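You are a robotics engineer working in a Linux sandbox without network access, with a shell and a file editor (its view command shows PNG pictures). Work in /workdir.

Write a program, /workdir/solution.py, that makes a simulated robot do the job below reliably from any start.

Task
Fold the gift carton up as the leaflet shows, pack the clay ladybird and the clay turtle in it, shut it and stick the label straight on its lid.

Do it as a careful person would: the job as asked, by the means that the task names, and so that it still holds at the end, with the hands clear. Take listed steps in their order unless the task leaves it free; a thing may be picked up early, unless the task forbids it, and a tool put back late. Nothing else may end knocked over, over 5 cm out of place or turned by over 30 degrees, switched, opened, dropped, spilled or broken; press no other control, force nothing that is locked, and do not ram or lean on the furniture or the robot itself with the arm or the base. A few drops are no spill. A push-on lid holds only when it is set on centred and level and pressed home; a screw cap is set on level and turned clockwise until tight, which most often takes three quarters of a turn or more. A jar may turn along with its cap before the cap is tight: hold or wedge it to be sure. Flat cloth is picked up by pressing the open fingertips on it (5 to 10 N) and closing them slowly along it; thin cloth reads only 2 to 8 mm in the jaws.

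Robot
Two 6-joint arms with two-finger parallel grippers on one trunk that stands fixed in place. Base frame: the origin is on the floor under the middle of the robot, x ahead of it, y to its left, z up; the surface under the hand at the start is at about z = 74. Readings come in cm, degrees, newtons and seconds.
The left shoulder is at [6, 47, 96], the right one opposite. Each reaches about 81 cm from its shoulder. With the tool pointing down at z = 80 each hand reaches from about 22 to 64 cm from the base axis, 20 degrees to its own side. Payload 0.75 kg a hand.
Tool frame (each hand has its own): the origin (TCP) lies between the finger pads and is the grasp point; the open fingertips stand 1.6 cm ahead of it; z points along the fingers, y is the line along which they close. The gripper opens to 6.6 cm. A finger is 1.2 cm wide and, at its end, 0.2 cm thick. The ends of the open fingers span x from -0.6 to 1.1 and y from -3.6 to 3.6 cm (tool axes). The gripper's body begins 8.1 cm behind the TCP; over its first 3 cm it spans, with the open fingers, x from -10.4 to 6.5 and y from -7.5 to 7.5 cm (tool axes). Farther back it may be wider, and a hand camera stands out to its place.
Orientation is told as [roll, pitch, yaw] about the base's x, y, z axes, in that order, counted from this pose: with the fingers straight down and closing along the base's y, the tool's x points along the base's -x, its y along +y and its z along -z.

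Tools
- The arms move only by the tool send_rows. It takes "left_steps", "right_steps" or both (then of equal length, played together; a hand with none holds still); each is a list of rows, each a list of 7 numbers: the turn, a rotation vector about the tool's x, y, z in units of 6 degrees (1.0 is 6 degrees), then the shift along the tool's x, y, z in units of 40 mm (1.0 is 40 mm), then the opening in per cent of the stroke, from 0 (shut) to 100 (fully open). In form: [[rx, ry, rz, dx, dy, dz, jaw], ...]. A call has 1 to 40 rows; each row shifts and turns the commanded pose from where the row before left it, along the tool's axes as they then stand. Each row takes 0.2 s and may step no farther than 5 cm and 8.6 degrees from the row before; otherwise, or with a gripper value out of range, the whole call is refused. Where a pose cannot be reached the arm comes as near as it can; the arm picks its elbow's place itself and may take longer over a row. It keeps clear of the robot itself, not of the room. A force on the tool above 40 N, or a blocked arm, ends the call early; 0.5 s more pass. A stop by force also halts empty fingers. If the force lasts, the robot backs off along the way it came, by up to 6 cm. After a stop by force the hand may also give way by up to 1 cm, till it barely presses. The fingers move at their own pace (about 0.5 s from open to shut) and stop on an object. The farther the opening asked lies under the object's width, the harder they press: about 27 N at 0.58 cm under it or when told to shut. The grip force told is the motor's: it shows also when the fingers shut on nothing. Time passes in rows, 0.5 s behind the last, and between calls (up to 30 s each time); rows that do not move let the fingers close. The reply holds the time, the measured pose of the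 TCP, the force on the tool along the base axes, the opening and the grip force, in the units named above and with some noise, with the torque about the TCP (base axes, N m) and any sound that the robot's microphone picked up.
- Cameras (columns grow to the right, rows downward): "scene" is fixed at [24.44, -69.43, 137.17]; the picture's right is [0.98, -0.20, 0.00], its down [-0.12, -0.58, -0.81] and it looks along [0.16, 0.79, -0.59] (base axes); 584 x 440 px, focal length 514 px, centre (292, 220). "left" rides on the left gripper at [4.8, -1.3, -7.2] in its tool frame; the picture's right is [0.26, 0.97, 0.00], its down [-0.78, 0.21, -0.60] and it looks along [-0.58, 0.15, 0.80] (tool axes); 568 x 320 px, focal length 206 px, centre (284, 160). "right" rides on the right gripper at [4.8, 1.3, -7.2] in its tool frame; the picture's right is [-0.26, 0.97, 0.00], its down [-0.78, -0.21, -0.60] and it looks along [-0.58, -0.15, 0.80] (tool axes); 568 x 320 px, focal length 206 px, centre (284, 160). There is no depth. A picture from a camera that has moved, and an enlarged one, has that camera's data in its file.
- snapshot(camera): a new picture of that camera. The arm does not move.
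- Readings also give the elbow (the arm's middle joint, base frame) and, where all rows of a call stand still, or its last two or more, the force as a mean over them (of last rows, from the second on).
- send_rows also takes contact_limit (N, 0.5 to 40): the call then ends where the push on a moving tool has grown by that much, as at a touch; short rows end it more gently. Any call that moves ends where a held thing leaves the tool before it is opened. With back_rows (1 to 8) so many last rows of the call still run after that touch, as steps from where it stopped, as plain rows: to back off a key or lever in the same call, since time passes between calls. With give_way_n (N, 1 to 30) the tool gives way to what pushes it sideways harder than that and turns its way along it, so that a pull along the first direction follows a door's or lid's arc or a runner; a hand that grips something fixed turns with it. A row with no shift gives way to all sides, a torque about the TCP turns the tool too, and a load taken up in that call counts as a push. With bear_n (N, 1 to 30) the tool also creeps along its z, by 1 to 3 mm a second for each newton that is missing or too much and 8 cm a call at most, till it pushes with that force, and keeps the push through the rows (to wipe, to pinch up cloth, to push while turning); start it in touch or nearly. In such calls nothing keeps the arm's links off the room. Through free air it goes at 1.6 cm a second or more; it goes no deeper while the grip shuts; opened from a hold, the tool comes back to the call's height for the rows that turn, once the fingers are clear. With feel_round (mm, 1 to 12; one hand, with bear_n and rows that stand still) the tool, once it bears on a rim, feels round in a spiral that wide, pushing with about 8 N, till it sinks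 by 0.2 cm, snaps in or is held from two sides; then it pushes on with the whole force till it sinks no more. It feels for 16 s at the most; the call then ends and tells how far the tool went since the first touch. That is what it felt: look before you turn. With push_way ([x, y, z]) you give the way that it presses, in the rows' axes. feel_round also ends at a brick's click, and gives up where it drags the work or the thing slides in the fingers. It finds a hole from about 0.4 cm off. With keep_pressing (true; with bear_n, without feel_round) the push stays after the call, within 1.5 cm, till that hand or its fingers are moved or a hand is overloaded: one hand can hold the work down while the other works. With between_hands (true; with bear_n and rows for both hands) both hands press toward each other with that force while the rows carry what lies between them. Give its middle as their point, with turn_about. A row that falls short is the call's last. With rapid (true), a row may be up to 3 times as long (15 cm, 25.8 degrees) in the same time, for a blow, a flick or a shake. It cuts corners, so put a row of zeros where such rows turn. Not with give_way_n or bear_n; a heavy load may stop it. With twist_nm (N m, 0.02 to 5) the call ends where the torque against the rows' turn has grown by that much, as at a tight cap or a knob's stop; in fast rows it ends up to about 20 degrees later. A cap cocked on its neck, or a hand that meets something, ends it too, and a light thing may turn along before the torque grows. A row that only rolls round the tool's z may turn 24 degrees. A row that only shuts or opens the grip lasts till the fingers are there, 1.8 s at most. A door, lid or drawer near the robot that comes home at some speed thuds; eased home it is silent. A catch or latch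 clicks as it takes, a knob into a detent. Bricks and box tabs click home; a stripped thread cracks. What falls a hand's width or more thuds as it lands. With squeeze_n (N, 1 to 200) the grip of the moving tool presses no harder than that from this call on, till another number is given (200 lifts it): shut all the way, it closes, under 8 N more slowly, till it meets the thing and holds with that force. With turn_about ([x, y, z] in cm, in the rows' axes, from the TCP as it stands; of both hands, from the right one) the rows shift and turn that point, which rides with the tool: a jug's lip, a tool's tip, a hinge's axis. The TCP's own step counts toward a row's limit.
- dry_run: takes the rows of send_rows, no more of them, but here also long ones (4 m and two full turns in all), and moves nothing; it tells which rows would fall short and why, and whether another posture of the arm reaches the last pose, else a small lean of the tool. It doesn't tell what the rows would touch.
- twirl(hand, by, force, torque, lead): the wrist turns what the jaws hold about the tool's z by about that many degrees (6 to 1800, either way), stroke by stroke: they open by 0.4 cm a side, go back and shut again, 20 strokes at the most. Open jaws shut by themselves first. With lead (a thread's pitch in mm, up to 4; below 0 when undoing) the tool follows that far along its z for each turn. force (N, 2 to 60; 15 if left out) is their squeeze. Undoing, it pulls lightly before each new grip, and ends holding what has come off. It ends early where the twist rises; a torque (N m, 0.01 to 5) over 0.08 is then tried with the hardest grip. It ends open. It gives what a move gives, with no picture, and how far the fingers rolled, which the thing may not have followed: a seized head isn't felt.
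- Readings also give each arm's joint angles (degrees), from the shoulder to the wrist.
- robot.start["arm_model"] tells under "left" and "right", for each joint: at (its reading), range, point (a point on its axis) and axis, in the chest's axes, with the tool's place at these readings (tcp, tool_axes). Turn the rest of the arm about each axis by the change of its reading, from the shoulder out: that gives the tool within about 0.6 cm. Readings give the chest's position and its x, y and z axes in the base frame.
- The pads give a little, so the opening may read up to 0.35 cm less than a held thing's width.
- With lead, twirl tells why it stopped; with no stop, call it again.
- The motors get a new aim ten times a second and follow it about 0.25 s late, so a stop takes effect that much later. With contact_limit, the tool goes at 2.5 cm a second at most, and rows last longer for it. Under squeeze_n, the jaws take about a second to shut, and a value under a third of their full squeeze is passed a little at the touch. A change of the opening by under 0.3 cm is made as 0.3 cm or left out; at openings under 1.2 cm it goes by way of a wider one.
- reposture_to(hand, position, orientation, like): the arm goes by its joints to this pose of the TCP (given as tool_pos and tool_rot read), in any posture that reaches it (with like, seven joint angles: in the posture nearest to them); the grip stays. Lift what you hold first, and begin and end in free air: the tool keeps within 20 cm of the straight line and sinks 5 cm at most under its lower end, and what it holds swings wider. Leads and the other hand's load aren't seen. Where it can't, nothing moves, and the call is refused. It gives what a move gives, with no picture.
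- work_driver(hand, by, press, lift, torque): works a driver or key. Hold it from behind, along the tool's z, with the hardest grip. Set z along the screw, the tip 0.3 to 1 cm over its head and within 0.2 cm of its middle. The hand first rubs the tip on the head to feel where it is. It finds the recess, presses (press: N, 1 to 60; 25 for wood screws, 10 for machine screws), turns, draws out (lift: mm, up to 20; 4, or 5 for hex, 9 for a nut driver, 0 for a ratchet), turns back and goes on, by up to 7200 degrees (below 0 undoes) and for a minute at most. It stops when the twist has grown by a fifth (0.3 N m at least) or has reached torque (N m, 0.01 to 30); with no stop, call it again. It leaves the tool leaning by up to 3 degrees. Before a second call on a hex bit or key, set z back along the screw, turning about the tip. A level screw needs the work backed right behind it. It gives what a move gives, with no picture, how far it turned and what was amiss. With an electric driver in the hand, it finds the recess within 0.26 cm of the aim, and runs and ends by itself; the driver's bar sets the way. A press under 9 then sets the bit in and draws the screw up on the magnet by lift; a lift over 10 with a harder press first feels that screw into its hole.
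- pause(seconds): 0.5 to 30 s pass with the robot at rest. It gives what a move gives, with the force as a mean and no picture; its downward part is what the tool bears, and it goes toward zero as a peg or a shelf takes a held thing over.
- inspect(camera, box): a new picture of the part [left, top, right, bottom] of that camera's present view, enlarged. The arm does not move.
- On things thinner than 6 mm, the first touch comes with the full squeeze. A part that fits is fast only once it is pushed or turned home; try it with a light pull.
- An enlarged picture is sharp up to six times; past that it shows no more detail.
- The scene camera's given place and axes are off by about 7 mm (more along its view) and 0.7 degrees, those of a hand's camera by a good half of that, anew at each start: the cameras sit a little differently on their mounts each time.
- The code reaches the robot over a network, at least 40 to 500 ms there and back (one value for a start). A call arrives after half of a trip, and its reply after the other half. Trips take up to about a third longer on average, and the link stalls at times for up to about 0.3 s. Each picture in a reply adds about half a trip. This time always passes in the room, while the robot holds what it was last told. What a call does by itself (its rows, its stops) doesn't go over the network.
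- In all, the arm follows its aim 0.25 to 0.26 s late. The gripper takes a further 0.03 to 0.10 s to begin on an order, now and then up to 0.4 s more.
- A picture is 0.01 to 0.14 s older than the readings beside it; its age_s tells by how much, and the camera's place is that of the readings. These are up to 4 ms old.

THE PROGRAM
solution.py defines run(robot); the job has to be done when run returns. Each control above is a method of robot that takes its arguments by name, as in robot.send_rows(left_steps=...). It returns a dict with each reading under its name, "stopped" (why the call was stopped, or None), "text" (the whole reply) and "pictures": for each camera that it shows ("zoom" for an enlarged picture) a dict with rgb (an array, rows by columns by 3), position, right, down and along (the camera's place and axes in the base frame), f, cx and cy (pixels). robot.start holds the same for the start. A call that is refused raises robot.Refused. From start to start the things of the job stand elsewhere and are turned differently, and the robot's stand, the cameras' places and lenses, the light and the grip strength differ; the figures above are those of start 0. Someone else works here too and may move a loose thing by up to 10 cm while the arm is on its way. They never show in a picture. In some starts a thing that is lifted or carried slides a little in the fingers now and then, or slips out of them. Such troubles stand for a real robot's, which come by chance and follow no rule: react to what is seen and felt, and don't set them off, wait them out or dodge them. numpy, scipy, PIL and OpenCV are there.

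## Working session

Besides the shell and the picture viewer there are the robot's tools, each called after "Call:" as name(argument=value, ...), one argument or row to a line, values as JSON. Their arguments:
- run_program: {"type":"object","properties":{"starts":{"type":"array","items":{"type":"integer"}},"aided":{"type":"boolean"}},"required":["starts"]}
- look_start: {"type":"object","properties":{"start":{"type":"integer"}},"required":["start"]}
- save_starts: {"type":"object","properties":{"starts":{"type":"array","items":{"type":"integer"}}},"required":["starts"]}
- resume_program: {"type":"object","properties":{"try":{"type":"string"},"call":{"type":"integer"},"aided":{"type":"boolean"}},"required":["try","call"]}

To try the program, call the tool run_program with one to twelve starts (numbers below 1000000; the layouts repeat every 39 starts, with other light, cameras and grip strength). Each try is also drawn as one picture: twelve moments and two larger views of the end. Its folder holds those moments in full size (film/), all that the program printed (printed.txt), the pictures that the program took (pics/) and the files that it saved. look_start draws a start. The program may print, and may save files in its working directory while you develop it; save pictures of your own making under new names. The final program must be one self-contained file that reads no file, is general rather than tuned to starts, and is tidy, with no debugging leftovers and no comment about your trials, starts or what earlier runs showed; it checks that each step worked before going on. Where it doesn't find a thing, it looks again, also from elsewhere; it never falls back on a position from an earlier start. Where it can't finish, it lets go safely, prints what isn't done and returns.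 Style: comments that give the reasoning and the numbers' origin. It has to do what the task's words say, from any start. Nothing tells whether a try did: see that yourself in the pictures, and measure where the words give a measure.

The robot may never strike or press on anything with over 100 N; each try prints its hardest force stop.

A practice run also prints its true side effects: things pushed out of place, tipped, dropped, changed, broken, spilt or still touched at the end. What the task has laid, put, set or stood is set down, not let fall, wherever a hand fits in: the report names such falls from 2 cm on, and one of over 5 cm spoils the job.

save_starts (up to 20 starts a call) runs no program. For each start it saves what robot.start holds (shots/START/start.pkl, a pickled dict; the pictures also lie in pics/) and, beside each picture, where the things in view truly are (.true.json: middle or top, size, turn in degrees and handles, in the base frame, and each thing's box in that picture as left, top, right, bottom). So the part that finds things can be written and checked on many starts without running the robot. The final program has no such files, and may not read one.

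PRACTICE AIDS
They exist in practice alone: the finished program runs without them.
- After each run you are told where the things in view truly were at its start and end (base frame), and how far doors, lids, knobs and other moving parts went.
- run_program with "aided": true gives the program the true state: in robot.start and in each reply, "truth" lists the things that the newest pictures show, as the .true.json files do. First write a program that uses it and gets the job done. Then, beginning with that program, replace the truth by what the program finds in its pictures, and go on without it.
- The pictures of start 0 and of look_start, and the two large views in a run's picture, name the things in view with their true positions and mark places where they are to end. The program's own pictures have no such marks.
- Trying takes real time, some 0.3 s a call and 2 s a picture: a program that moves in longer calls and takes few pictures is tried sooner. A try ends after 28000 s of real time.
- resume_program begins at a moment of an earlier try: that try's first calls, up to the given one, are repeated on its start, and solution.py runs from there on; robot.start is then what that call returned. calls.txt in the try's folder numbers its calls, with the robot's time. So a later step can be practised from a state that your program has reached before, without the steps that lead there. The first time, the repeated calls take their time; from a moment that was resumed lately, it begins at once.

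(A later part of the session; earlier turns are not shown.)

Call:
run_program(
  starts=[98,52,56,27,57,30,72,58,63,34,59,62],
  aided=true,
)

```text
start 98: the program ran to its end; ended at 581 s after 198 calls; force stops 0; side effects: none; picture: runs/079_start98/film.png
truly, at the start (base frame, cm): gift carton middle [34.0, 13.0, 74.7], turned -90.0 degrees; clay ladybird middle [51.7, 43.1, 75.5], turned 138.0 degrees; gift carton inside top [34.4, 13.0, 74.9], turned -90.0 degrees; clay turtle middle [37.5, 51.5, 75.5], turned 102.0 degrees; label middle [44.5, -19.0, 82.1], turned -90.0 degrees; gift carton right front ear middle [26.3, 2.9, 74.7], turned to -0.0 degrees (shut 90.0, open 0.0); gift carton right outer wall middle [34.0, 1.7, 74.7], turned to 0.0 degrees (shut 90.0, open 0.0); gift carton right wall top middle [34.0, -1.6, 74.7], turned to -0.0 degrees (shut 90.0, open 0.0); gift carton right inner wall middle [34.0, -4.8, 74.7], turned to -0.0 degrees (shut 90.0, open 0.0); gift carton front wall middle [26.2, 13.0, 74.7], turned to 0.0 degrees (shut 90.0, open 0.0); gift carton right back ear middle [41.7, 2.9, 74.7], turned to 0.0 degrees (shut 90.0, open 0.0); gift carton back wall middle [41.9, 13.0, 74.7], turned to -0.0 degrees (shut 90.0, open 0.0); blue craft board middle [41.5, 13.0, 74.3], turned -90.0 degrees; gift carton left inner wall middle [34.0, 30.8, 74.7], turned to -0.0 degrees (shut 90.0, open 0.0); gift carton right lid wing middle [49.5, 3.7, 74.7], turned to 0.0 degrees (shut 90.0, open 0.0); gift carton left front ear middle [26.3, 23.1, 74.7], turned to -0.0 degrees (shut 90.0, open 0.0)
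truly, at the end (base frame, cm): gift carton middle [35.9, 13.9, 74.8], turned -93.0 degrees; clay ladybird middle [51.6, 43.1, 75.5], turned 138.0 degrees; gift carton inside top [36.3, 13.8, 74.9], turned -93.0 degrees; clay turtle middle [37.4, 51.5, 75.5], turned 102.0 degrees; label middle [44.5, -19.0, 82.1], turned -90.0 degrees; gift carton right lid wing middle [40.4, 4.2, 85.4], turned to 1.3 degrees (shut 90.0, open 0.0); gift carton left lid wing middle [41.5, 22.9, 85.4], turned to 1.3 degrees (shut 90.0, open 0.0); gift carton tuck flap middle [41.1, 13.6, 92.7], turned to -0.0 degrees (shut 90.0, open 0.0); gift carton left wall top middle [36.3, 21.9, 80.6], turned to 95.0 degrees (shut 90.0, open 0.0); gift carton right wall top middle [35.4, 5.9, 80.6], turned to 93.6 degrees (shut 90.0, open 0.0); gift carton left outer wall middle [36.4, 22.2, 77.7], turned to 89.5 degrees (shut 90.0, open 0.0); gift carton right outer wall middle [35.4, 5.5, 77.7], turned to 89.5 degrees (shut 90.0, open 0.0); gift carton lid middle [41.0, 13.6, 85.4], turned to -0.3 degrees (shut 90.0, open 0.0); gift carton left inner wall middle [36.3, 21.5, 77.7], turned to 84.3 degrees (shut 90.0, open 0.0); gift carton left front ear middle [33.5, 22.0, 77.6], turned to 89.4 degrees (shut 90.0, open 0.0); gift carton right inner wall middle [35.4, 6.2, 77.7], turned to 85.7 degrees (shut 90.0, open 0.0)
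truly, parts that move: gift carton right front ear turns from 90 (shut) to 0 (open) degrees: -0 at the start, -1.3 to 172 on the way, 89.4 at the end; gift carton right outer wall turns from 90 (shut) to 0 (open) degrees: 0 at the start, -4.8 to 91 on the way, 89.5 at the end; gift carton right wall top turns from 90 (shut) to 0 (open) degrees: -0 at the start, -0 to 95.4 on the way, 93.6 at the end; gift carton right inner wall turns from 90 (shut) to 0 (open) degrees: -0 at the start, -0 to 110 on the way, 85.7 at the end; gift carton front wall turns from 90 (shut) to 0 (open) degrees: 0 at the start, 0 to 139.9 on the way, 89 at the end; gift carton right back ear turns from 90 (shut) to 0 (open) degrees: 0 at the start, -1.7 to 172 on the way, 89.4 at the end; gift carton back wall turns from 90 (shut) to 0 (open) degrees: -0 at the start, -0 to 136.5 on the way, 88.9 at the end; gift carton left inner wall turns from 90 (shut) to 0 (open) degrees: -0 at the start, -0.6 to 109.2 on the way, 84.3 at the end
Stopped: debug stop. Not done: pack the ladybird, pack the turtle, bend the tuck flap and the left wing, bend the right wing, shut the lid, stick the label on, see that the label is straight.

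start 52: the program ran to its end; ended at 552 s after 211 calls; force stops 0; side effects: none; picture: runs/079_start52/film.png
truly, at the start (base frame, cm): gift carton middle [33.8, 13.2, 74.7], turned -91.0 degrees; clay ladybird middle [52.2, 50.5, 75.5], turned 93.0 degrees; gift carton inside top [34.2, 13.2, 74.9], turned -91.0 degrees; clay turtle middle [31.9, 43.8, 75.5], turned -57.0 degrees; label middle [44.1, -18.9, 82.1], turned -91.0 degrees; gift carton right wall top middle [33.7, -1.3, 74.7], turned to -0.0 degrees (shut 90.0, open 0.0); gift carton right outer wall middle [33.7, 1.9, 74.7], turned to 0.0 degrees (shut 90.0, open 0.0); gift carton right inner wall middle [33.7, -4.5, 74.7], turned to -0.0 degrees (shut 90.0, open 0.0); gift carton right back ear middle [41.4, 3.1, 74.7], turned to 0.0 degrees (shut 90.0, open 0.0); gift carton right front ear middle [26.0, 3.2, 74.7], turned to -0.0 degrees (shut 90.0, open 0.0); gift carton left inner wall middle [34.0, 31.0, 74.7], turned to -0.0 degrees (shut 90.0, open 0.0); gift carton left wall top middle [34.0, 27.8, 74.7], turned to -0.0 degrees (shut 90.0, open 0.0); gift carton right lid wing middle [49.3, 3.8, 74.7], turned to 0.0 degrees (shut 90.0, open 0.0); gift carton back wall middle [41.7, 13.2, 74.7], turned to -0.0 degrees (shut 90.0, open 0.0); blue craft board middle [41.3, 13.2, 74.3], turned -91.0 degrees; gift carton left outer wall middle [34.0, 24.5, 74.7], turned to 0.0 degrees (shut 90.0, open 0.0)
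truly, at the end (base frame, cm): gift carton middle [35.2, 14.2, 74.8], turned -91.0 degrees; clay ladybird middle [52.2, 50.5, 75.5], turned 93.0 degrees; gift carton inside top [35.6, 14.2, 74.9], turned -91.0 degrees; clay turtle middle [55.7, 35.4, 75.5], turned -57.0 degrees; label middle [44.1, -18.9, 82.1], turned -91.0 degrees; gift carton right lid wing middle [40.1, 4.8, 85.4], turned to 1.4 degrees (shut 90.0, open 0.0); gift carton left lid wing middle [40.5, 23.4, 85.4], turned to 1.3 degrees (shut 90.0, open 0.0); gift carton tuck flap middle [40.6, 14.1, 92.7], turned to -0.0 degrees (shut 90.0, open 0.0); gift carton right wall top middle [35.1, 6.2, 80.6], turned to 92.7 degrees (shut 90.0, open 0.0); gift carton left wall top middle [35.4, 22.2, 80.6], turned to 95.0 degrees (shut 90.0, open 0.0); gift carton right outer wall middle [35.0, 5.8, 77.7], turned to 89.5 degrees (shut 90.0, open 0.0); gift carton left outer wall middle [35.4, 22.5, 77.7], turned to 89.5 degrees (shut 90.0, open 0.0); gift carton lid middle [40.3, 14.1, 85.4], turned to -1.2 degrees (shut 90.0, open 0.0); gift carton right inner wall middle [35.1, 6.6, 77.8], turned to 86.6 degrees (shut 90.0, open 0.0); gift carton left inner wall middle [35.4, 21.8, 77.7], turned to 84.3 degrees (shut 90.0, open 0.0); gift carton right front ear middle [32.2, 6.2, 77.6], turned to 89.4 degrees (shut 90.0, open 0.0)
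truly, parts that move: gift carton right wall top turns from 90 (shut) to 0 (open) degrees: -0 at the start, -0 to 95.2 on the way, 92.7 at the end; gift carton right outer wall turns from 90 (shut) to 0 (open) degrees: 0 at the start, -5.3 to 90.7 on the way, 89.5 at the end; gift carton right inner wall turns from 90 (shut) to 0 (open) degrees: -0 at the start, -0 to 109.9 on the way, 86.6 at the end; gift carton right back ear turns from 90 (shut) to 0 (open) degrees: 0 at the start, 0 to 172 on the way, 89.4 at the end; gift carton right front ear turns from 90 (shut) to 0 (open) degrees: -0 at the start, -1.3 to 172 on the way, 89.4 at the end; gift carton left inner wall turns from 90 (shut) to 0 (open) degrees: -0 at the start, -0.4 to 109.3 on the way, 84.3 at the end; gift carton left wall top turns from 90 (shut) to 0 (open) degrees: -0 at the start, -0.7 to 98.9 on the way, 95 at the end; gift carton right lid wing turns from 90 (shut) to 0 (open) degrees: 0 at the start, -2.2 to 1.4 on the way, 1.4 at the end
Stopped: debug stop. Not done: pack the ladybird, pack the turtle, bend the tuck flap and the left wing, bend the right wing, shut the lid, stick the label on, see that the label is straight.

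start 56: the program ran to its end; ended at 524 s after 194 calls; force stops 0; side effects: none; picture: runs/079_start56/film.png
truly, at the start (base frame, cm): gift carton middle [34.0, 13.0, 74.7], turned -90.0 degrees; clay ladybird middle [54.4, 37.9, 75.5], turned -155.0 degrees; gift carton inside top [34.4, 13.0, 74.9], turned -90.0 degrees; clay turtle middle [51.2, 29.2, 75.5], turned -142.0 degrees; label middle [44.5, -19.0, 82.1], turned -90.0 degrees; gift carton right wall top middle [34.0, -1.6, 74.7], turned to -0.0 degrees (shut 90.0, open 0.0); gift carton right outer wall middle [34.0, 1.7, 74.7], turned to 0.0 degrees (shut 90.0, open 0.0); gift carton right inner wall middle [34.0, -4.8, 74.7], turned to -0.0 degrees (shut 90.0, open 0.0); gift carton right back ear middle [41.7, 2.9, 74.7], turned to 0.0 degrees (shut 90.0, open 0.0); gift carton right front ear middle [26.3, 2.9, 74.7], turned to -0.0 degrees (shut 90.0, open 0.0); gift carton right lid wing middle [49.5, 3.7, 74.7], turned to 0.0 degrees (shut 90.0, open 0.0); gift carton back wall middle [41.9, 13.0, 74.7], turned to -0.0 degrees (shut 90.0, open 0.0); blue craft board middle [41.5, 13.0, 74.3], turned -90.0 degrees; gift carton front wall middle [26.2, 13.0, 74.7], turned to 0.0 degrees (shut 90.0, open 0.0); gift carton lid middle [49.5, 13.0, 74.7], turned to -0.0 degrees (shut 90.0, open 0.0); label feeder middle [49.1, -19.0, 78.3], turned -90.0 degrees
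truly, at the end (base frame, cm): gift carton middle [35.6, 14.0, 74.8], turned -89.0 degrees; clay ladybird middle [54.4, 37.9, 75.5], turned -155.0 degrees; gift carton inside top [36.0, 14.0, 74.9], turned -89.0 degrees; clay turtle middle [51.2, 29.2, 75.5], turned -142.0 degrees; label middle [44.5, -19.0, 82.1], turned -90.0 degrees; gift carton left lid wing middle [40.5, 23.4, 85.4], turned to 1.3 degrees (shut 90.0, open 0.0); gift carton right lid wing middle [40.7, 4.7, 85.4], turned to 1.3 degrees (shut 90.0, open 0.0); gift carton tuck flap middle [40.9, 14.0, 92.7], turned to -0.0 degrees (shut 90.0, open 0.0); gift carton left wall top middle [35.5, 22.0, 80.6], turned to 95.0 degrees (shut 90.0, open 0.0); gift carton right wall top middle [35.6, 6.0, 80.6], turned to 92.9 degrees (shut 90.0, open 0.0); gift carton left outer wall middle [35.5, 22.3, 77.7], turned to 89.5 degrees (shut 90.0, open 0.0); gift carton lid middle [40.7, 14.0, 85.4], turned to -0.5 degrees (shut 90.0, open 0.0); gift carton right outer wall middle [35.6, 5.6, 77.7], turned to 89.5 degrees (shut 90.0, open 0.0); gift carton left inner wall middle [35.5, 21.6, 77.7], turned to 84.3 degrees (shut 90.0, open 0.0); gift carton left front ear middle [32.7, 22.0, 77.6], turned to 89.4 degrees (shut 90.0, open 0.0); gift carton right inner wall middle [35.6, 6.3, 77.7], turned to 86.4 degrees (shut 90.0, open 0.0)
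truly, parts that move: gift carton right wall top turns from 90 (shut) to 0 (open) degrees: -0 at the start, -0 to 95.7 on the way, 92.9 at the end; gift carton right outer wall turns from 90 (shut) to 0 (open) degrees: 0 at the start, -5.8 to 90.9 on the way, 89.5 at the end; gift carton right inner wall turns from 90 (shut) to 0 (open) degrees: -0 at the start, -0 to 110.2 on the way, 86.4 at the end; gift carton right back ear turns from 90 (shut) to 0 (open) degrees: 0 at the start, 0 to 172 on the way, 89.4 at the end; gift carton right front ear turns from 90 (shut) to 0 (open) degrees: -0 at the start, -1.2 to 172 on the way, 89.4 at the end; gift carton right lid wing turns from 90 (shut) to 0 (open) degrees: 0 at the start, -2.3 to 1.4 on the way, 1.3 at the end; gift carton back wall turns from 90 (shut) to 0 (open) degrees: -0 at the start, -0 to 134.9 on the way, 88.8 at the end; gift carton front wall turns from 90 (shut) to 0 (open) degrees: 0 at the start, 0 to 141 on the way, 89.1 at the end
Stopped: debug stop. Not done: pack the ladybird, pack the turtle, bend the tuck flap and the left wing, bend the right wing, shut the lid, stick the label on, see that the label is straight.

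start 27: the program ran to its end; ended at 551 s after 220 calls; force stops 0; side effects: none; picture: runs/079_start27/film.png
truly, at the start (base frame, cm): gift carton middle [29.0, 13.0, 74.7], turned -90.0 degrees; clay ladybird middle [48.0, 34.4, 75.5], turned -73.0 degrees; gift carton inside top [29.4, 13.0, 74.9], turned -90.0 degrees; clay turtle middle [33.6, 38.1, 75.5], turned -106.0 degrees; label middle [39.5, -19.0, 82.1], turned -90.0 degrees; gift carton right back ear middle [36.7, 2.9, 74.7], turned to 0.0 degrees (shut 90.0, open 0.0); gift carton right wall top middle [29.0, -1.6, 74.7], turned to -0.0 degrees (shut 90.0, open 0.0); gift carton right inner wall middle [29.0, -4.8, 74.7], turned to -0.0 degrees (shut 90.0, open 0.0); gift carton right outer wall middle [29.0, 1.7, 74.7], turned to 0.0 degrees (shut 90.0, open 0.0); gift carton right lid wing middle [44.5, 3.7, 74.7], turned to 0.0 degrees (shut 90.0, open 0.0); gift carton back wall middle [36.9, 13.0, 74.7], turned to -0.0 degrees (shut 90.0, open 0.0); gift carton right front ear middle [21.3, 2.9, 74.7], turned to -0.0 degrees (shut 90.0, open 0.0); blue craft board middle [36.5, 13.0, 74.3], turned -90.0 degrees; label feeder middle [44.1, -19.0, 78.3], turned -90.0 degrees; gift carton lid middle [44.5, 13.0, 74.7], turned to -0.0 degrees (shut 90.0, open 0.0); gift carton front wall middle [21.2, 13.0, 74.7], turned to 0.0 degrees (shut 90.0, open 0.0)
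truly, at the end (base frame, cm): gift carton middle [35.5, 14.2, 74.8], turned -91.0 degrees; clay ladybird middle [50.6, 41.4, 75.5], turned -73.0 degrees; gift carton inside top [35.9, 14.2, 74.9], turned -91.0 degrees; clay turtle middle [40.4, 49.6, 75.5], turned -104.0 degrees; label middle [39.5, -19.0, 82.1], turned -90.0 degrees; gift carton right lid wing middle [40.4, 4.7, 85.4], turned to 1.3 degrees (shut 90.0, open 0.0); gift carton left lid wing middle [40.7, 23.4, 85.4], turned to 1.3 degrees (shut 90.0, open 0.0); gift carton tuck flap middle [40.8, 14.1, 92.7], turned to -0.0 degrees (shut 90.0, open 0.0); gift carton left wall top middle [35.6, 22.2, 80.6], turned to 95.0 degrees (shut 90.0, open 0.0); gift carton right wall top middle [35.4, 6.1, 80.6], turned to 93.3 degrees (shut 90.0, open 0.0); gift carton left outer wall middle [35.6, 22.5, 77.7], turned to 89.5 degrees (shut 90.0, open 0.0); gift carton right outer wall middle [35.3, 5.8, 77.7], turned to 89.5 degrees (shut 90.0, open 0.0); gift carton lid middle [40.6, 14.1, 85.4], turned to -0.6 degrees (shut 90.0, open 0.0); gift carton left inner wall middle [35.6, 21.8, 77.7], turned to 84.3 degrees (shut 90.0, open 0.0); gift carton left front ear middle [32.8, 22.2, 77.6], turned to 89.4 degrees (shut 90.0, open 0.0); gift carton right inner wall middle [35.4, 6.5, 77.7], turned to 86.0 degrees (shut 90.0, open 0.0)
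truly, parts that move: gift carton right back ear turns from 90 (shut) to 0 (open) degrees: 0 at the start, 0 to 172 on the way, 89.4 at the end; gift carton right wall top turns from 90 (shut) to 0 (open) degrees: -0 at the start, -0 to 94.9 on the way, 93.3 at the end; gift carton right inner wall turns from 90 (shut) to 0 (open) degrees: -0 at the start, -0 to 110.1 on the way, 86 at the end; gift carton right outer wall turns from 90 (shut) to 0 (open) degrees: 0 at the start, -6.8 to 90.7 on the way, 89.5 at the end; gift carton right lid wing turns from 90 (shut) to 0 (open) degrees: 0 at the start, -2.5 to 1.4 on the way, 1.3 at the end; gift carton back wall turns from 90 (shut) to 0 (open) degrees: -0 at the start, -0 to 134.6 on the way, 89.1 at the end; gift carton right front ear turns from 90 (shut) to 0 (open) degrees: -0 at the start, -1.2 to 172 on the way, 89.4 at the end; gift carton lid turns from 90 (shut) to 0 (open) degrees: -0 at the start, -4.3 to 1.1 on the way, -0.6 at the end
Stopped: debug stop. Not done: pack the ladybird, pack the turtle, bend the tuck flap and the left wing, bend the right wing, shut the lid, stick the label on, see that the label is straight.

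start 57: the program ran to its end; ended at 543 s after 200 calls; force stops 0; side effects: none; picture: runs/079_start57/film.png
truly, at the start (base frame, cm): gift carton middle [38.9, -0.4, 74.7], turned -90.0 degrees; clay ladybird middle [48.5, 20.2, 75.5], turned 30.0 degrees; gift carton inside top [39.3, -0.4, 74.9], turned -90.0 degrees; clay turtle middle [52.1, 38.0, 75.5], turned 23.0 degrees; label middle [49.6, -32.4, 82.1], turned -90.0 degrees; gift carton left inner wall middle [38.9, 17.4, 74.7], turned to -0.0 degrees (shut 90.0, open 0.0); gift carton left wall top middle [38.9, 14.2, 74.7], turned to -0.0 degrees (shut 90.0, open 0.0); gift carton left outer wall middle [38.9, 10.9, 74.7], turned to 0.0 degrees (shut 90.0, open 0.0); gift carton left back ear middle [46.6, 9.7, 74.7], turned to 0.0 degrees (shut 90.0, open 0.0); gift carton left front ear middle [31.2, 9.7, 74.7], turned to -0.0 degrees (shut 90.0, open 0.0); gift carton left lid wing middle [54.4, 9.0, 74.7], turned to 0.0 degrees (shut 90.0, open 0.0); gift carton right front ear middle [31.3, -10.6, 74.7], turned to -0.0 degrees (shut 90.0, open 0.0); gift carton front wall middle [31.1, -0.4, 74.7], turned to 0.0 degrees (shut 90.0, open 0.0); gift carton right outer wall middle [39.0, -11.7, 74.7], turned to 0.0 degrees (shut 90.0, open 0.0); gift carton right wall top middle [39.0, -15.0, 74.7], turned to -0.0 degrees (shut 90.0, open 0.0); gift carton back wall middle [46.8, -0.4, 74.7], turned to -0.0 degrees (shut 90.0, open 0.0)
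truly, at the end (base frame, cm): gift carton middle [35.6, 1.7, 74.8], turned -88.0 degrees; clay ladybird middle [48.5, 20.2, 75.5], turned 30.0 degrees; gift carton inside top [36.0, 1.7, 74.9], turned -88.0 degrees; label middle [49.6, -32.4, 82.1], turned -90.0 degrees; gift carton left lid wing middle [40.4, 11.2, 85.4], turned to 1.3 degrees (shut 90.0, open 0.0); gift carton right lid wing middle [41.1, -7.4, 85.4], turned to -0.8 degrees (shut 90.0, open 0.0); gift carton tuck flap middle [41.0, 1.9, 92.7], turned to -0.0 degrees (shut 90.0, open 0.0); gift carton left wall top middle [35.3, 9.7, 80.6], turned to 95.0 degrees (shut 90.0, open 0.0); gift carton right wall top middle [35.9, -6.3, 80.6], turned to 92.6 degrees (shut 90.0, open 0.0); gift carton left outer wall middle [35.3, 10.1, 77.7], turned to 89.5 degrees (shut 90.0, open 0.0); gift carton right outer wall middle [35.9, -6.6, 77.7], turned to 89.5 degrees (shut 90.0, open 0.0); gift carton lid middle [40.8, 1.9, 85.4], turned to -1.0 degrees (shut 90.0, open 0.0); gift carton left inner wall middle [35.4, 9.4, 77.7], turned to 84.3 degrees (shut 90.0, open 0.0); gift carton right inner wall middle [35.9, -5.9, 77.8], turned to 86.7 degrees (shut 90.0, open 0.0); gift carton right front ear middle [33.1, -6.4, 77.6], turned to 89.4 degrees (shut 90.0, open 0.0); gift carton left front ear middle [32.5, 9.6, 77.6], turned to 89.4 degrees (shut 90.0, open 0.0)
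truly, parts that move: gift carton left inner wall turns from 90 (shut) to 0 (open) degrees: -0 at the start, -0.6 to 109.4 on the way, 84.3 at the end; gift carton left wall top turns from 90 (shut) to 0 (open) degrees: -0 at the start, -0.9 to 98.7 on the way, 95 at the end; gift carton left outer wall turns from 90 (shut) to 0 (open) degrees: 0 at the start, -3.2 to 90.4 on the way, 89.5 at the end; gift carton left back ear turns from 90 (shut) to 0 (open) degrees: 0 at the start, -1.4 to 172 on the way, 89.4 at the end; gift carton left front ear turns from 90 (shut) to 0 (open) degrees: -0 at the start, -9 to 172 on the way, 89.4 at the end; gift carton left lid wing turns from 90 (shut) to 0 (open) degrees: 0 at the start, -6.2 to 1.4 on the way, 1.3 at the end; gift carton right front ear turns from 90 (shut) to 0 (open) degrees: -0 at the start, -1.2 to 172 on the way, 89.4 at the end; gift carton front wall turns from 90 (shut) to 0 (open) degrees: 0 at the start, 0 to 140.9 on the way, 89.1 at the end
Stopped: debug stop. Not done: pack the ladybird, pack the turtle, bend the tuck flap and the left wing, bend the right wing, shut the lid, stick the label on, see that the label is straight.

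start 30: the program ran to its end; ended at 506 s after 195 calls; force stops 0; side effects: none; picture: runs/079_start30/film.png
truly, at the start (base frame, cm): gift carton middle [29.0, -2.0, 74.7], turned -90.0 degrees; clay ladybird middle [48.5, 28.5, 75.5], turned 53.0 degrees; gift carton inside top [29.4, -2.0, 74.9], turned -90.0 degrees; clay turtle middle [49.9, 18.3, 75.5], turned 88.0 degrees; label middle [39.5, -34.0, 82.1], turned -90.0 degrees; gift carton right back ear middle [36.7, -12.1, 74.7], turned to 0.0 degrees (shut 90.0, open 0.0); gift carton right lid wing middle [44.5, -11.3, 74.7], turned to 0.0 degrees (shut 90.0, open 0.0); gift carton right outer wall middle [29.0, -13.3, 74.7], turned to 0.0 degrees (shut 90.0, open 0.0); gift carton right wall top middle [29.0, -16.6, 74.7], turned to -0.0 degrees (shut 90.0, open 0.0); gift carton right inner wall middle [29.0, -19.8, 74.7], turned to -0.0 degrees (shut 90.0, open 0.0); gift carton back wall middle [36.9, -2.0, 74.7], turned to -0.0 degrees (shut 90.0, open 0.0); blue craft board middle [36.5, -2.0, 74.3], turned -90.0 degrees; gift carton lid middle [44.5, -2.0, 74.7], turned to -0.0 degrees (shut 90.0, open 0.0); label feeder middle [44.1, -34.0, 78.3], turned -90.0 degrees; gift carton tuck flap middle [51.9, -2.0, 74.7], turned to -0.0 degrees (shut 90.0, open 0.0); gift carton right front ear middle [21.3, -12.1, 74.7], turned to -0.0 degrees (shut 90.0, open 0.0)
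truly, at the end (base frame, cm): gift carton middle [36.6, 0.4, 74.8], turned -88.0 degrees; clay ladybird middle [48.4, 28.6, 75.5], turned 53.0 degrees; gift carton inside top [37.0, 0.5, 74.9], turned -88.0 degrees; clay turtle middle [49.9, 18.3, 75.5], turned 88.0 degrees; label middle [39.5, -34.0, 82.1], turned -90.0 degrees; gift carton left lid wing middle [41.2, 10.0, 85.4], turned to 1.1 degrees (shut 90.0, open 0.0); gift carton right lid wing middle [42.0, -8.7, 85.4], turned to 1.2 degrees (shut 90.0, open 0.0); gift carton tuck flap middle [41.8, 0.7, 92.7], turned to -0.0 degrees (shut 90.0, open 0.0); gift carton left wall top middle [36.2, 8.5, 80.6], turned to 95.0 degrees (shut 90.0, open 0.0); gift carton right wall top middle [36.9, -7.6, 80.6], turned to 92.9 degrees (shut 90.0, open 0.0); gift carton left outer wall middle [36.2, 8.8, 77.7], turned to 89.5 degrees (shut 90.0, open 0.0); gift carton lid middle [41.7, 0.6, 85.4], turned to -0.6 degrees (shut 90.0, open 0.0); gift carton right outer wall middle [36.9, -7.9, 77.7], turned to 89.5 degrees (shut 90.0, open 0.0); gift carton left inner wall middle [36.2, 8.1, 77.7], turned to 84.3 degrees (shut 90.0, open 0.0); gift carton right inner wall middle [36.9, -7.2, 77.7], turned to 86.4 degrees (shut 90.0, open 0.0); gift carton left front ear middle [33.4, 8.3, 77.6], turned to 89.4 degrees (shut 90.0, open 0.0)
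truly, parts that move: gift carton right back ear turns from 90 (shut) to 0 (open) degrees: 0 at the start, -3.7 to 172 on the way, 89.4 at the end; gift carton right lid wing turns from 90 (shut) to 0 (open) degrees: 0 at the start, -1.1 to 1.2 on the way, 1.2 at the end; gift carton right outer wall turns from 90 (shut) to 0 (open) degrees: 0 at the start, -4.8 to 90.3 on the way, 89.5 at the end; gift carton right wall top turns from 90 (shut) to 0 (open) degrees: -0 at the start, -0 to 95.3 on the way, 92.9 at the end; gift carton right inner wall turns from 90 (shut) to 0 (open) degrees: -0 at the start, -0 to 109.9 on the way, 86.4 at the end; gift carton back wall turns from 90 (shut) to 0 (open) degrees: -0 at the start, -0 to 137.5 on the way, 89.2 at the end; gift carton lid turns from 90 (shut) to 0 (open) degrees: -0 at the start, -3.4 to 1.6 on the way, -0.6 at the end; gift carton tuck flap turns from 90 (shut) to 0 (open) degrees: -0 at the start, -0 to -0 on the way, -0 at the end
Stopped: debug stop. Not done: pack the ladybird, pack the turtle, bend the tuck flap and the left wing, bend the right wing, shut the lid, stick the label on, see that the label is straight.

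start 72: the program ran to its end; ended at 592 s after 202 calls; force stops 0; side effects: none; picture: runs/079_start72/film.png
truly, at the start (base frame, cm): gift carton middle [33.6, 0.0, 74.7], turned -90.0 degrees; clay ladybird middle [50.2, 32.3, 75.5], turned -21.0 degrees; gift carton inside top [34.0, 0.0, 74.9], turned -90.0 degrees; clay turtle middle [51.0, 16.4, 75.5], turned -72.0 degrees; label middle [44.2, -32.0, 82.1], turned -90.0 degrees; gift carton left wall top middle [33.6, 14.6, 74.7], turned to -0.0 degrees (shut 90.0, open 0.0); gift carton left inner wall middle [33.6, 17.8, 74.7], turned to -0.0 degrees (shut 90.0, open 0.0); gift carton left back ear middle [41.3, 10.1, 74.7], turned to 0.0 degrees (shut 90.0, open 0.0); gift carton left outer wall middle [33.6, 11.3, 74.7], turned to 0.0 degrees (shut 90.0, open 0.0); gift carton left lid wing middle [49.1, 9.3, 74.7], turned to 0.0 degrees (shut 90.0, open 0.0); gift carton left front ear middle [25.9, 10.1, 74.7], turned to -0.0 degrees (shut 90.0, open 0.0); gift carton right outer wall middle [33.6, -11.3, 74.7], turned to 0.0 degrees (shut 90.0, open 0.0); gift carton right wall top middle [33.6, -14.6, 74.7], turned to -0.0 degrees (shut 90.0, open 0.0); gift carton right inner wall middle [33.6, -17.8, 74.7], turned to -0.0 degrees (shut 90.0, open 0.0); gift carton right front ear middle [25.9, -10.2, 74.7], turned to -0.0 degrees (shut 90.0, open 0.0); gift carton back wall middle [41.5, 0.0, 74.7], turned to -0.0 degrees (shut 90.0, open 0.0)
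truly, at the end (base frame, cm): gift carton middle [35.4, 2.5, 74.8], turned -89.0 degrees; clay ladybird middle [50.2, 32.4, 75.5], turned -21.0 degrees; gift carton inside top [35.8, 2.5, 74.9], turned -89.0 degrees; clay turtle middle [51.0, 16.5, 75.5], turned -72.0 degrees; label middle [44.2, -32.0, 82.1], turned -90.0 degrees; gift carton left lid wing middle [40.4, 11.9, 85.4], turned to 0.9 degrees (shut 90.0, open 0.0); gift carton right lid wing middle [40.7, -6.8, 85.4], turned to 0.6 degrees (shut 90.0, open 0.0); gift carton tuck flap middle [40.7, 2.5, 92.7], turned to -0.0 degrees (shut 90.0, open 0.0); gift carton left wall top middle [35.3, 10.5, 80.6], turned to 95.0 degrees (shut 90.0, open 0.0); gift carton right wall top middle [35.6, -5.6, 80.6], turned to 92.8 degrees (shut 90.0, open 0.0); gift carton left outer wall middle [35.3, 10.8, 77.7], turned to 89.5 degrees (shut 90.0, open 0.0); gift carton lid middle [40.6, 2.5, 85.4], turned to -0.7 degrees (shut 90.0, open 0.0); gift carton right outer wall middle [35.6, -5.9, 77.7], turned to 89.5 degrees (shut 90.0, open 0.0); gift carton left inner wall middle [35.3, 10.1, 77.7], turned to 84.3 degrees (shut 90.0, open 0.0); gift carton right inner wall middle [35.6, -5.2, 77.8], turned to 86.5 degrees (shut 90.0, open 0.0); gift carton left front ear middle [32.5, 10.4, 77.6], turned to 89.4 degrees (shut 90.0, open 0.0)
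truly, parts that move: gift carton left wall top turns from 90 (shut) to 0 (open) degrees: -0 at the start, -0.2 to 98.8 on the way, 95 at the end; gift carton left inner wall turns from 90 (shut) to 0 (open) degrees: -0 at the start, -0 to 108.7 on the way, 84.3 at the end; gift carton left back ear turns from 90 (shut) to 0 (open) degrees: 0 at the start, -1.4 to 172 on the way, 89.4 at the end; gift carton left outer wall turns from 90 (shut) to 0 (open) degrees: 0 at the start, -1.8 to 90.6 on the way, 89.5 at the end; gift carton left lid wing turns from 90 (shut) to 0 (open) degrees: 0 at the start, -4.2 to 0.9 on the way, 0.9 at the end; gift carton left front ear turns from 90 (shut) to 0 (open) degrees: -0 at the start, -7.4 to 172 on the way, 89.4 at the end; gift carton right outer wall turns from 90 (shut) to 0 (open) degrees: 0 at the start, -4.9 to 90 on the way, 89.5 at the end; gift carton right wall top turns from 90 (shut) to 0 (open) degrees: -0 at the start, -0 to 95.3 on the way, 92.8 at the end
Stopped: debug stop. Not done: pack the ladybird, pack the turtle, bend the tuck flap and the left wing, bend the right wing, shut the lid, stick the label on, see that the label is straight.

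start 58: the program ran to its end; ended at 552 s after 221 calls; force stops 0; side effects: none; picture: runs/079_start58/film.png
truly, at the start (base frame, cm): gift carton middle [28.0, -4.2, 74.7], turned -90.0 degrees; clay ladybird middle [37.4, 23.8, 75.5], turned -30.0 degrees; gift carton inside top [28.4, -4.2, 74.9], turned -90.0 degrees; clay turtle middle [31.9, 34.8, 75.5], turned -32.0 degrees; label middle [38.6, -36.1, 82.1], turned -90.0 degrees; gift carton left inner wall middle [28.0, 13.6, 74.7], turned to -0.0 degrees (shut 90.0, open 0.0); gift carton left wall top middle [28.0, 10.4, 74.7], turned to -0.0 degrees (shut 90.0, open 0.0); gift carton left back ear middle [35.7, 6.0, 74.7], turned to 0.0 degrees (shut 90.0, open 0.0); gift carton left outer wall middle [28.0, 7.1, 74.7], turned to 0.0 degrees (shut 90.0, open 0.0); gift carton left lid wing middle [43.5, 5.2, 74.7], turned to 0.0 degrees (shut 90.0, open 0.0); gift carton left front ear middle [20.3, 6.0, 74.7], turned to -0.0 degrees (shut 90.0, open 0.0); gift carton back wall middle [35.9, -4.1, 74.7], turned to -0.0 degrees (shut 90.0, open 0.0); blue craft board middle [35.5, -4.1, 74.3], turned -90.0 degrees; gift carton lid middle [43.6, -4.1, 74.7], turned to -0.0 degrees (shut 90.0, open 0.0); gift carton right outer wall middle [28.0, -15.5, 74.7], turned to 0.0 degrees (shut 90.0, open 0.0); gift carton right front ear middle [20.3, -14.3, 74.7], turned to -0.0 degrees (shut 90.0, open 0.0)
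truly, at the end (base frame, cm): gift carton middle [35.4, 0.6, 74.7], turned -90.0 degrees; clay ladybird middle [41.1, 36.1, 75.5], turned 5.0 degrees; gift carton inside top [35.8, 0.6, 74.9], turned -90.0 degrees; clay turtle middle [31.8, 34.9, 75.5], turned -32.0 degrees; label middle [38.6, -36.1, 82.1], turned -90.0 degrees; gift carton left lid wing middle [40.5, 10.0, 85.4], turned to 1.3 degrees (shut 90.0, open 0.0); gift carton right lid wing middle [40.6, -8.7, 85.4], turned to 1.0 degrees (shut 90.0, open 0.0); gift carton tuck flap middle [40.8, 0.7, 92.7], turned to -0.0 degrees (shut 90.0, open 0.0); gift carton left wall top middle [35.4, 8.7, 80.6], turned to 95.0 degrees (shut 90.0, open 0.0); gift carton right wall top middle [35.5, -7.4, 80.6], turned to 93.8 degrees (shut 90.0, open 0.0); gift carton left outer wall middle [35.4, 9.0, 77.7], turned to 89.5 degrees (shut 90.0, open 0.0); gift carton right outer wall middle [35.5, -7.7, 77.7], turned to 89.5 degrees (shut 90.0, open 0.0); gift carton lid middle [40.6, 0.7, 85.4], turned to -1.0 degrees (shut 90.0, open 0.0); gift carton left inner wall middle [35.4, 8.3, 77.7], turned to 84.3 degrees (shut 90.0, open 0.0); gift carton right inner wall middle [35.5, -7.0, 77.7], turned to 85.5 degrees (shut 90.0, open 0.0); gift carton left back ear middle [38.2, 8.7, 77.6], turned to 89.4 degrees (shut 90.0, open 0.0)
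truly, parts that move: gift carton left inner wall turns from 90 (shut) to 0 (open) degrees: -0 at the start, -0 to 109.7 on the way, 84.3 at the end; gift carton left wall top turns from 90 (shut) to 0 (open) degrees: -0 at the start, -0.1 to 98.8 on the way, 95 at the end; gift carton left back ear turns from 90 (shut) to 0 (open) degrees: 0 at the start, -1.3 to 172 on the way, 89.4 at the end; gift carton left outer wall turns from 90 (shut) to 0 (open) degrees: 0 at the start, -1.5 to 90.5 on the way, 89.5 at the end; gift carton left lid wing turns from 90 (shut) to 0 (open) degrees: 0 at the start, -5.4 to 1.4 on the way, 1.3 at the end; gift carton left front ear turns from 90 (shut) to 0 (open) degrees: -0 at the start, -9.6 to 172 on the way, 89.4 at the end; gift carton back wall turns from 90 (shut) to 0 (open) degrees: -0 at the start, -0 to 136.8 on the way, 89.1 at the end; gift carton lid turns from 90 (shut) to 0 (open) degrees: -0 at the start, -5.9 to 0.3 on the way, -1 at the end
Stopped: debug stop. Not done: pack the ladybird, pack the turtle, bend the tuck flap and the left wing, bend the right wing, shut the lid, stick the label on, see that the label is straight.

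start 63: the program ran to its end; ended at 542 s after 197 calls; force stops 0; side effects: none; picture: runs/079_start63/film.png
truly, at the start (base frame, cm): gift carton middle [29.0, 6.3, 74.7], turned -90.0 degrees; clay ladybird middle [32.4, 46.0, 75.5], turned 153.0 degrees; gift carton inside top [29.4, 6.2, 74.9], turned -90.0 degrees; clay turtle middle [41.7, 39.8, 75.5], turned 177.0 degrees; label middle [39.4, -25.8, 82.1], turned -90.0 degrees; gift carton right back ear middle [36.7, -3.9, 74.7], turned to 0.0 degrees (shut 90.0, open 0.0); gift carton right outer wall middle [29.0, -5.0, 74.7], turned to 0.0 degrees (shut 90.0, open 0.0); gift carton right wall top middle [29.0, -8.3, 74.7], turned to -0.0 degrees (shut 90.0, open 0.0); gift carton right lid wing middle [44.5, -3.2, 74.7], turned to 0.0 degrees (shut 90.0, open 0.0); gift carton back wall middle [36.9, 6.2, 74.7], turned to -0.0 degrees (shut 90.0, open 0.0); blue craft board middle [36.5, 6.2, 74.3], turned -90.0 degrees; gift carton right inner wall middle [29.0, -11.5, 74.7], turned to -0.0 degrees (shut 90.0, open 0.0); gift carton lid middle [44.6, 6.2, 74.7], turned to -0.0 degrees (shut 90.0, open 0.0); gift carton right front ear middle [21.3, -3.8, 74.7], turned to -0.0 degrees (shut 90.0, open 0.0); gift carton front wall middle [21.2, 6.3, 74.7], turned to 0.0 degrees (shut 90.0, open 0.0); gift carton tuck flap middle [51.9, 6.1, 74.7], turned to -0.0 degrees (shut 90.0, open 0.0)
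truly, at the end (base frame, cm): gift carton middle [35.2, 8.4, 74.8], turned -89.0 degrees; clay ladybird middle [32.4, 46.0, 75.5], turned 153.0 degrees; gift carton inside top [35.6, 8.4, 74.9], turned -89.0 degrees; clay turtle middle [41.7, 39.8, 75.5], turned 177.0 degrees; label middle [39.4, -25.8, 82.1], turned -90.0 degrees; gift carton left lid wing middle [40.1, 17.8, 85.4], turned to 1.2 degrees (shut 90.0, open 0.0); gift carton right lid wing middle [40.4, -0.9, 85.4], turned to 1.3 degrees (shut 90.0, open 0.0); gift carton tuck flap middle [40.5, 8.5, 92.7], turned to -0.0 degrees (shut 90.0, open 0.0); gift carton left wall top middle [35.1, 16.4, 80.6], turned to 95.0 degrees (shut 90.0, open 0.0); gift carton right wall top middle [35.3, 0.4, 80.6], turned to 93.6 degrees (shut 90.0, open 0.0); gift carton left outer wall middle [35.1, 16.8, 77.7], turned to 89.5 degrees (shut 90.0, open 0.0); gift carton right outer wall middle [35.3, 0.0, 77.7], turned to 89.5 degrees (shut 90.0, open 0.0); gift carton lid middle [40.3, 8.5, 85.4], turned to -0.5 degrees (shut 90.0, open 0.0); gift carton left inner wall middle [35.1, 16.0, 77.7], turned to 84.3 degrees (shut 90.0, open 0.0); gift carton right inner wall middle [35.3, 0.8, 77.7], turned to 85.6 degrees (shut 90.0, open 0.0); gift carton left front ear middle [32.3, 16.4, 77.6], turned to 89.4 degrees (shut 90.0, open 0.0)
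truly, parts that move: gift carton right back ear turns from 90 (shut) to 0 (open) degrees: 0 at the start, -1.4 to 172 on the way, 89.4 at the end; gift carton right outer wall turns from 90 (shut) to 0 (open) degrees: 0 at the start, -5.2 to 91 on the way, 89.5 at the end; gift carton right wall top turns from 90 (shut) to 0 (open) degrees: -0 at the start, -0 to 95.7 on the way, 93.6 at the end; gift carton right lid wing turns from 90 (shut) to 0 (open) degrees: 0 at the start, -2.8 to 1.3 on the way, 1.3 at the end; gift carton back wall turns from 90 (shut) to 0 (open) degrees: -0 at the start, -0 to 136.2 on the way, 89.1 at the end; gift carton right inner wall turns from 90 (shut) to 0 (open) degrees: -0 at the start, -0 to 109.4 on the way, 85.6 at the end; gift carton lid turns from 90 (shut) to 0 (open) degrees: -0 at the start, -3.7 to 1.5 on the way, -0.5 at the end; gift carton right front ear turns from 90 (shut) to 0 (open) degrees: -0 at the start, -1.3 to 172 on the way, 89.4 at the end
Stopped: debug stop. Not done: pack the ladybird, pack the turtle, bend the tuck flap and the left wing, bend the right wing, shut the lid, stick the label on, see that the label is straight.

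start 34: the program ran to its end; ended at 544 s after 212 calls; force stops 0; side effects: none; picture: runs/079_start34/film.png
truly, at the start (base frame, cm): gift carton middle [38.8, 1.1, 74.7], turned -90.0 degrees; clay ladybird middle [54.9, 38.4, 75.5], turned 79.0 degrees; gift carton inside top [39.2, 1.1, 74.9], turned -90.0 degrees; clay turtle middle [59.3, 20.3, 75.5], turned 49.0 degrees; label middle [49.2, -31.0, 82.1], turned -90.0 degrees; gift carton left inner wall middle [38.9, 18.8, 74.7], turned to -0.0 degrees (shut 90.0, open 0.0); gift carton right front ear middle [31.1, -9.0, 74.7], turned to -0.0 degrees (shut 90.0, open 0.0); gift carton left wall top middle [38.9, 15.6, 74.7], turned to -0.0 degrees (shut 90.0, open 0.0); gift carton left outer wall middle [38.9, 12.4, 74.7], turned to 0.0 degrees (shut 90.0, open 0.0); gift carton front wall middle [31.0, 1.1, 74.7], turned to 0.0 degrees (shut 90.0, open 0.0); gift carton left front ear middle [31.2, 11.2, 74.7], turned to -0.0 degrees (shut 90.0, open 0.0); gift carton right outer wall middle [38.8, -10.2, 74.7], turned to 0.0 degrees (shut 90.0, open 0.0); gift carton right wall top middle [38.8, -13.5, 74.7], turned to -0.0 degrees (shut 90.0, open 0.0); gift carton left back ear middle [46.6, 11.1, 74.7], turned to 0.0 degrees (shut 90.0, open 0.0); gift carton right inner wall middle [38.7, -16.7, 74.7], turned to -0.0 degrees (shut 90.0, open 0.0); gift carton right back ear middle [46.5, -9.1, 74.7], turned to 0.0 degrees (shut 90.0, open 0.0)
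truly, at the end (base frame, cm): gift carton middle [35.5, 3.7, 74.8], turned -89.0 degrees; gift carton inside top [35.9, 3.7, 74.9], turned -89.0 degrees; clay turtle middle [59.3, 20.3, 75.5], turned 49.0 degrees; label middle [49.2, -31.0, 82.1], turned -90.0 degrees; gift carton left lid wing middle [40.5, 13.1, 85.4], turned to 1.0 degrees (shut 90.0, open 0.0); gift carton right lid wing middle [40.8, -5.5, 85.4], turned to -1.4 degrees (shut 90.0, open 0.0); gift carton tuck flap middle [40.8, 3.8, 92.7], turned to -0.2 degrees (shut 90.0, open 0.0); gift carton left wall top middle [35.4, 11.8, 80.6], turned to 95.0 degrees (shut 90.0, open 0.0); gift carton right wall top middle [35.6, -4.3, 80.6], turned to 91.9 degrees (shut 90.0, open 0.0); gift carton left outer wall middle [35.4, 12.1, 77.7], turned to 89.5 degrees (shut 90.0, open 0.0); gift carton lid middle [40.6, 3.8, 85.4], turned to -1.0 degrees (shut 90.0, open 0.0); gift carton right outer wall middle [35.6, -4.6, 77.7], turned to 89.5 degrees (shut 90.0, open 0.0); gift carton left inner wall middle [35.4, 11.4, 77.7], turned to 84.3 degrees (shut 90.0, open 0.0); gift carton left front ear middle [32.6, 11.7, 77.6], turned to 89.4 degrees (shut 90.0, open 0.0); gift carton right inner wall middle [35.6, -3.9, 77.8], turned to 87.4 degrees (shut 90.0, open 0.0); gift carton right front ear middle [32.8, -4.3, 77.6], turned to 89.4 degrees (shut 90.0, open 0.0)
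truly, parts that move: gift carton left inner wall turns from 90 (shut) to 0 (open) degrees: -0 at the start, -0.3 to 108.4 on the way, 84.3 at the end; gift carton right front ear turns from 90 (shut) to 0 (open) degrees: -0 at the start, -1.3 to 172 on the way, 89.4 at the end; gift carton left wall top turns from 90 (shut) to 0 (open) degrees: -0 at the start, -0.6 to 98.6 on the way, 95 at the end; gift carton left outer wall turns from 90 (shut) to 0 (open) degrees: 0 at the start, -2 to 90.4 on the way, 89.5 at the end; gift carton front wall turns from 90 (shut) to 0 (open) degrees: 0 at the start, 0 to 140.2 on the way, 89.2 at the end; gift carton left front ear turns from 90 (shut) to 0 (open) degrees: -0 at the start, -7.6 to 172 on the way, 89.4 at the end; gift carton right outer wall turns from 90 (shut) to 0 (open) degrees: 0 at the start, -5.2 to 91.2 on the way, 89.5 at the end; gift carton right wall top turns from 90 (shut) to 0 (open) degrees: -0 at the start, -0 to 94.1 on the way, 91.9 at the end
Stopped: debug stop. Not done: pack the ladybird, pack the turtle, bend the tuck flap and the left wing, bend the right wing, shut the lid, stick the label on, see that the label is straight.

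start 59: the program ran to its end; ended at 516 s after 198 calls; force stops 0; side effects: none; picture: runs/079_start59/film.png
truly, at the start (base frame, cm): gift carton middle [34.0, 13.0, 74.7], turned -90.0 degrees; clay ladybird middle [51.7, 43.1, 75.5], turned 138.0 degrees; gift carton inside top [34.4, 13.0, 74.9], turned -90.0 degrees; clay turtle middle [37.5, 51.5, 75.5], turned 102.0 degrees; label middle [44.5, -19.0, 82.1], turned -90.0 degrees; gift carton right front ear middle [26.3, 2.9, 74.7], turned to -0.0 degrees (shut 90.0, open 0.0); gift carton right outer wall middle [34.0, 1.7, 74.7], turned to 0.0 degrees (shut 90.0, open 0.0); gift carton right wall top middle [34.0, -1.6, 74.7], turned to -0.0 degrees (shut 90.0, open 0.0); gift carton right inner wall middle [34.0, -4.8, 74.7], turned to -0.0 degrees (shut 90.0, open 0.0); gift carton front wall middle [26.2, 13.0, 74.7], turned to 0.0 degrees (shut 90.0, open 0.0); gift carton right back ear middle [41.7, 2.9, 74.7], turned to 0.0 degrees (shut 90.0, open 0.0); gift carton back wall middle [41.9, 13.0, 74.7], turned to -0.0 degrees (shut 90.0, open 0.0); blue craft board middle [41.5, 13.0, 74.3], turned -90.0 degrees; gift carton left front ear middle [26.3, 23.1, 74.7], turned to -0.0 degrees (shut 90.0, open 0.0); gift carton right lid wing middle [49.5, 3.7, 74.7], turned to 0.0 degrees (shut 90.0, open 0.0); gift carton left outer wall middle [34.0, 24.3, 74.7], turned to 0.0 degrees (shut 90.0, open 0.0)
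truly, at the end (base frame, cm): gift carton middle [35.7, 14.0, 74.7], turned -93.0 degrees; clay ladybird middle [51.7, 43.1, 75.5], turned 138.0 degrees; gift carton inside top [36.1, 14.0, 74.9], turned -93.0 degrees; clay turtle middle [37.4, 51.5, 75.5], turned 102.0 degrees; label middle [44.5, -19.0, 82.1], turned -90.0 degrees; gift carton right lid wing middle [40.2, 4.4, 85.4], turned to 1.4 degrees (shut 90.0, open 0.0); gift carton left lid wing middle [41.3, 23.0, 85.4], turned to 1.3 degrees (shut 90.0, open 0.0); gift carton tuck flap middle [40.9, 13.7, 92.7], turned to 0.0 degrees (shut 90.0, open 0.0); gift carton left wall top middle [36.2, 22.0, 80.7], turned to 89.5 degrees (shut 90.0, open 0.0); gift carton right wall top middle [35.3, 6.0, 80.6], turned to 92.7 degrees (shut 90.0, open 0.0); gift carton right outer wall middle [35.2, 5.7, 77.7], turned to 89.5 degrees (shut 90.0, open 0.0); gift carton left outer wall middle [36.2, 22.3, 77.7], turned to 89.5 degrees (shut 90.0, open 0.0); gift carton lid middle [40.8, 13.7, 85.4], turned to -0.2 degrees (shut 90.0, open 0.0); gift carton left inner wall middle [36.2, 21.6, 77.8], turned to 89.8 degrees (shut 90.0, open 0.0); gift carton right inner wall middle [35.3, 6.4, 77.8], turned to 86.6 degrees (shut 90.0, open 0.0); gift carton right front ear middle [32.5, 6.2, 77.6], turned to 89.4 degrees (shut 90.0, open 0.0)
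truly, parts that move: gift carton right front ear turns from 90 (shut) to 0 (open) degrees: -0 at the start, -1.1 to 172 on the way, 89.4 at the end; gift carton right outer wall turns from 90 (shut) to 0 (open) degrees: 0 at the start, -5.9 to 91 on the way, 89.5 at the end; gift carton right wall top turns from 90 (shut) to 0 (open) degrees: -0 at the start, -0 to 95.2 on the way, 92.7 at the end; gift carton right inner wall turns from 90 (shut) to 0 (open) degrees: -0 at the start, -0 to 110.1 on the way, 86.6 at the end; gift carton front wall turns from 90 (shut) to 0 (open) degrees: 0 at the start, 0 to 140.3 on the way, 89.2 at the end; gift carton right back ear turns from 90 (shut) to 0 (open) degrees: 0 at the start, 0 to 172 on the way, 89.4 at the end; gift carton back wall turns from 90 (shut) to 0 (open) degrees: -0 at the start, -0 to 132.3 on the way, 88.9 at the end; gift carton left front ear turns from 90 (shut) to 0 (open) degrees: -0 at the start, -7.7 to 172 on the way, 89.4 at the end
Stopped: debug stop. Not done: pack the ladybird, pack the turtle, bend the tuck flap and the left wing, bend the right wing, shut the lid, stick the label on, see that the label is straight.

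start 62: the program ran to its end; ended at 548 s after 221 calls; force stops 0; side effects: none; picture: runs/079_start62/film.png
truly, at the start (base frame, cm): gift carton middle [28.7, -2.8, 74.7], turned -90.0 degrees; clay ladybird middle [42.6, 33.1, 75.5], turned -10.0 degrees; gift carton inside top [29.1, -2.8, 74.9], turned -90.0 degrees; clay turtle middle [36.9, 23.8, 75.5], turned 35.0 degrees; label middle [39.3, -34.8, 82.1], turned -90.0 degrees; gift carton right back ear middle [36.4, -12.9, 74.7], turned to 0.0 degrees (shut 90.0, open 0.0); gift carton right outer wall middle [28.7, -14.1, 74.7], turned to 0.0 degrees (shut 90.0, open 0.0); gift carton right wall top middle [28.7, -17.4, 74.7], turned to -0.0 degrees (shut 90.0, open 0.0); gift carton right inner wall middle [28.7, -20.6, 74.7], turned to -0.0 degrees (shut 90.0, open 0.0); gift carton back wall middle [36.5, -2.8, 74.7], turned to -0.0 degrees (shut 90.0, open 0.0); gift carton right lid wing middle [44.2, -12.1, 74.7], turned to 0.0 degrees (shut 90.0, open 0.0); blue craft board middle [36.2, -2.8, 74.3], turned -90.0 degrees; gift carton right front ear middle [21.0, -12.9, 74.7], turned to -0.0 degrees (shut 90.0, open 0.0); gift carton left inner wall middle [28.6, 15.0, 74.7], turned to -0.0 degrees (shut 90.0, open 0.0); gift carton lid middle [44.2, -2.7, 74.7], turned to -0.0 degrees (shut 90.0, open 0.0); gift carton left wall top middle [28.6, 11.8, 74.7], turned to -0.0 degrees (shut 90.0, open 0.0)
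truly, at the end (base frame, cm): gift carton middle [35.2, 1.3, 74.8], turned -91.0 degrees; clay ladybird middle [42.6, 33.1, 75.5], turned -10.0 degrees; gift carton inside top [35.6, 1.3, 74.9], turned -91.0 degrees; clay turtle middle [55.1, 22.8, 75.5], turned 34.0 degrees; label middle [39.3, -34.8, 82.1], turned -90.0 degrees; gift carton right lid wing middle [40.3, -8.1, 85.4], turned to -1.5 degrees (shut 90.0, open 0.0); gift carton left lid wing middle [40.5, 10.6, 85.4], turned to 1.3 degrees (shut 90.0, open 0.0); gift carton tuck flap middle [40.6, 1.3, 92.7], turned to -0.0 degrees (shut 90.0, open 0.0); gift carton right wall top middle [35.1, -6.7, 80.6], turned to 91.3 degrees (shut 90.0, open 0.0); gift carton left wall top middle [35.4, 9.4, 80.6], turned to 95.0 degrees (shut 90.0, open 0.0); gift carton right outer wall middle [35.1, -7.0, 77.7], turned to 89.5 degrees (shut 90.0, open 0.0); gift carton left outer wall middle [35.4, 9.7, 77.7], turned to 89.5 degrees (shut 90.0, open 0.0); gift carton lid middle [40.4, 1.3, 85.4], turned to -1.3 degrees (shut 90.0, open 0.0); gift carton right inner wall middle [35.1, -6.3, 77.8], turned to 88.0 degrees (shut 90.0, open 0.0); gift carton left inner wall middle [35.3, 9.0, 77.7], turned to 84.3 degrees (shut 90.0, open 0.0); gift carton right front ear middle [32.3, -6.6, 77.6], turned to 89.4 degrees (shut 90.0, open 0.0)
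truly, parts that move: gift carton right back ear turns from 90 (shut) to 0 (open) degrees: 0 at the start, -4.9 to 172 on the way, 89.4 at the end; gift carton right outer wall turns from 90 (shut) to 0 (open) degrees: 0 at the start, -5.4 to 90.3 on the way, 89.5 at the end; gift carton right wall top turns from 90 (shut) to 0 (open) degrees: -0 at the start, -0 to 93.2 on the way, 91.3 at the end; gift carton right inner wall turns from 90 (shut) to 0 (open) degrees: -0 at the start, -0 to 110.1 on the way, 88 at the end; gift carton back wall turns from 90 (shut) to 0 (open) degrees: -0 at the start, -0 to 138.1 on the way, 89.2 at the end; gift carton right lid wing turns from 90 (shut) to 0 (open) degrees: 0 at the start, -4.7 to 0.7 on the way, -1.5 at the end; gift carton right front ear turns from 90 (shut) to 0 (open) degrees: -0 at the start, -1.3 to 172 on the way, 89.4 at the end; gift carton left inner wall turns from 90 (shut) to 0 (open) degrees: -0 at the start, -0 to 109.2 on the way, 84.3 at the end
Stopped: debug stop. Not done: pack the ladybird, pack the turtle, bend the tuck flap and the left wing, bend the right wing, shut the lid, stick the label on, see that the label is straight.
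```

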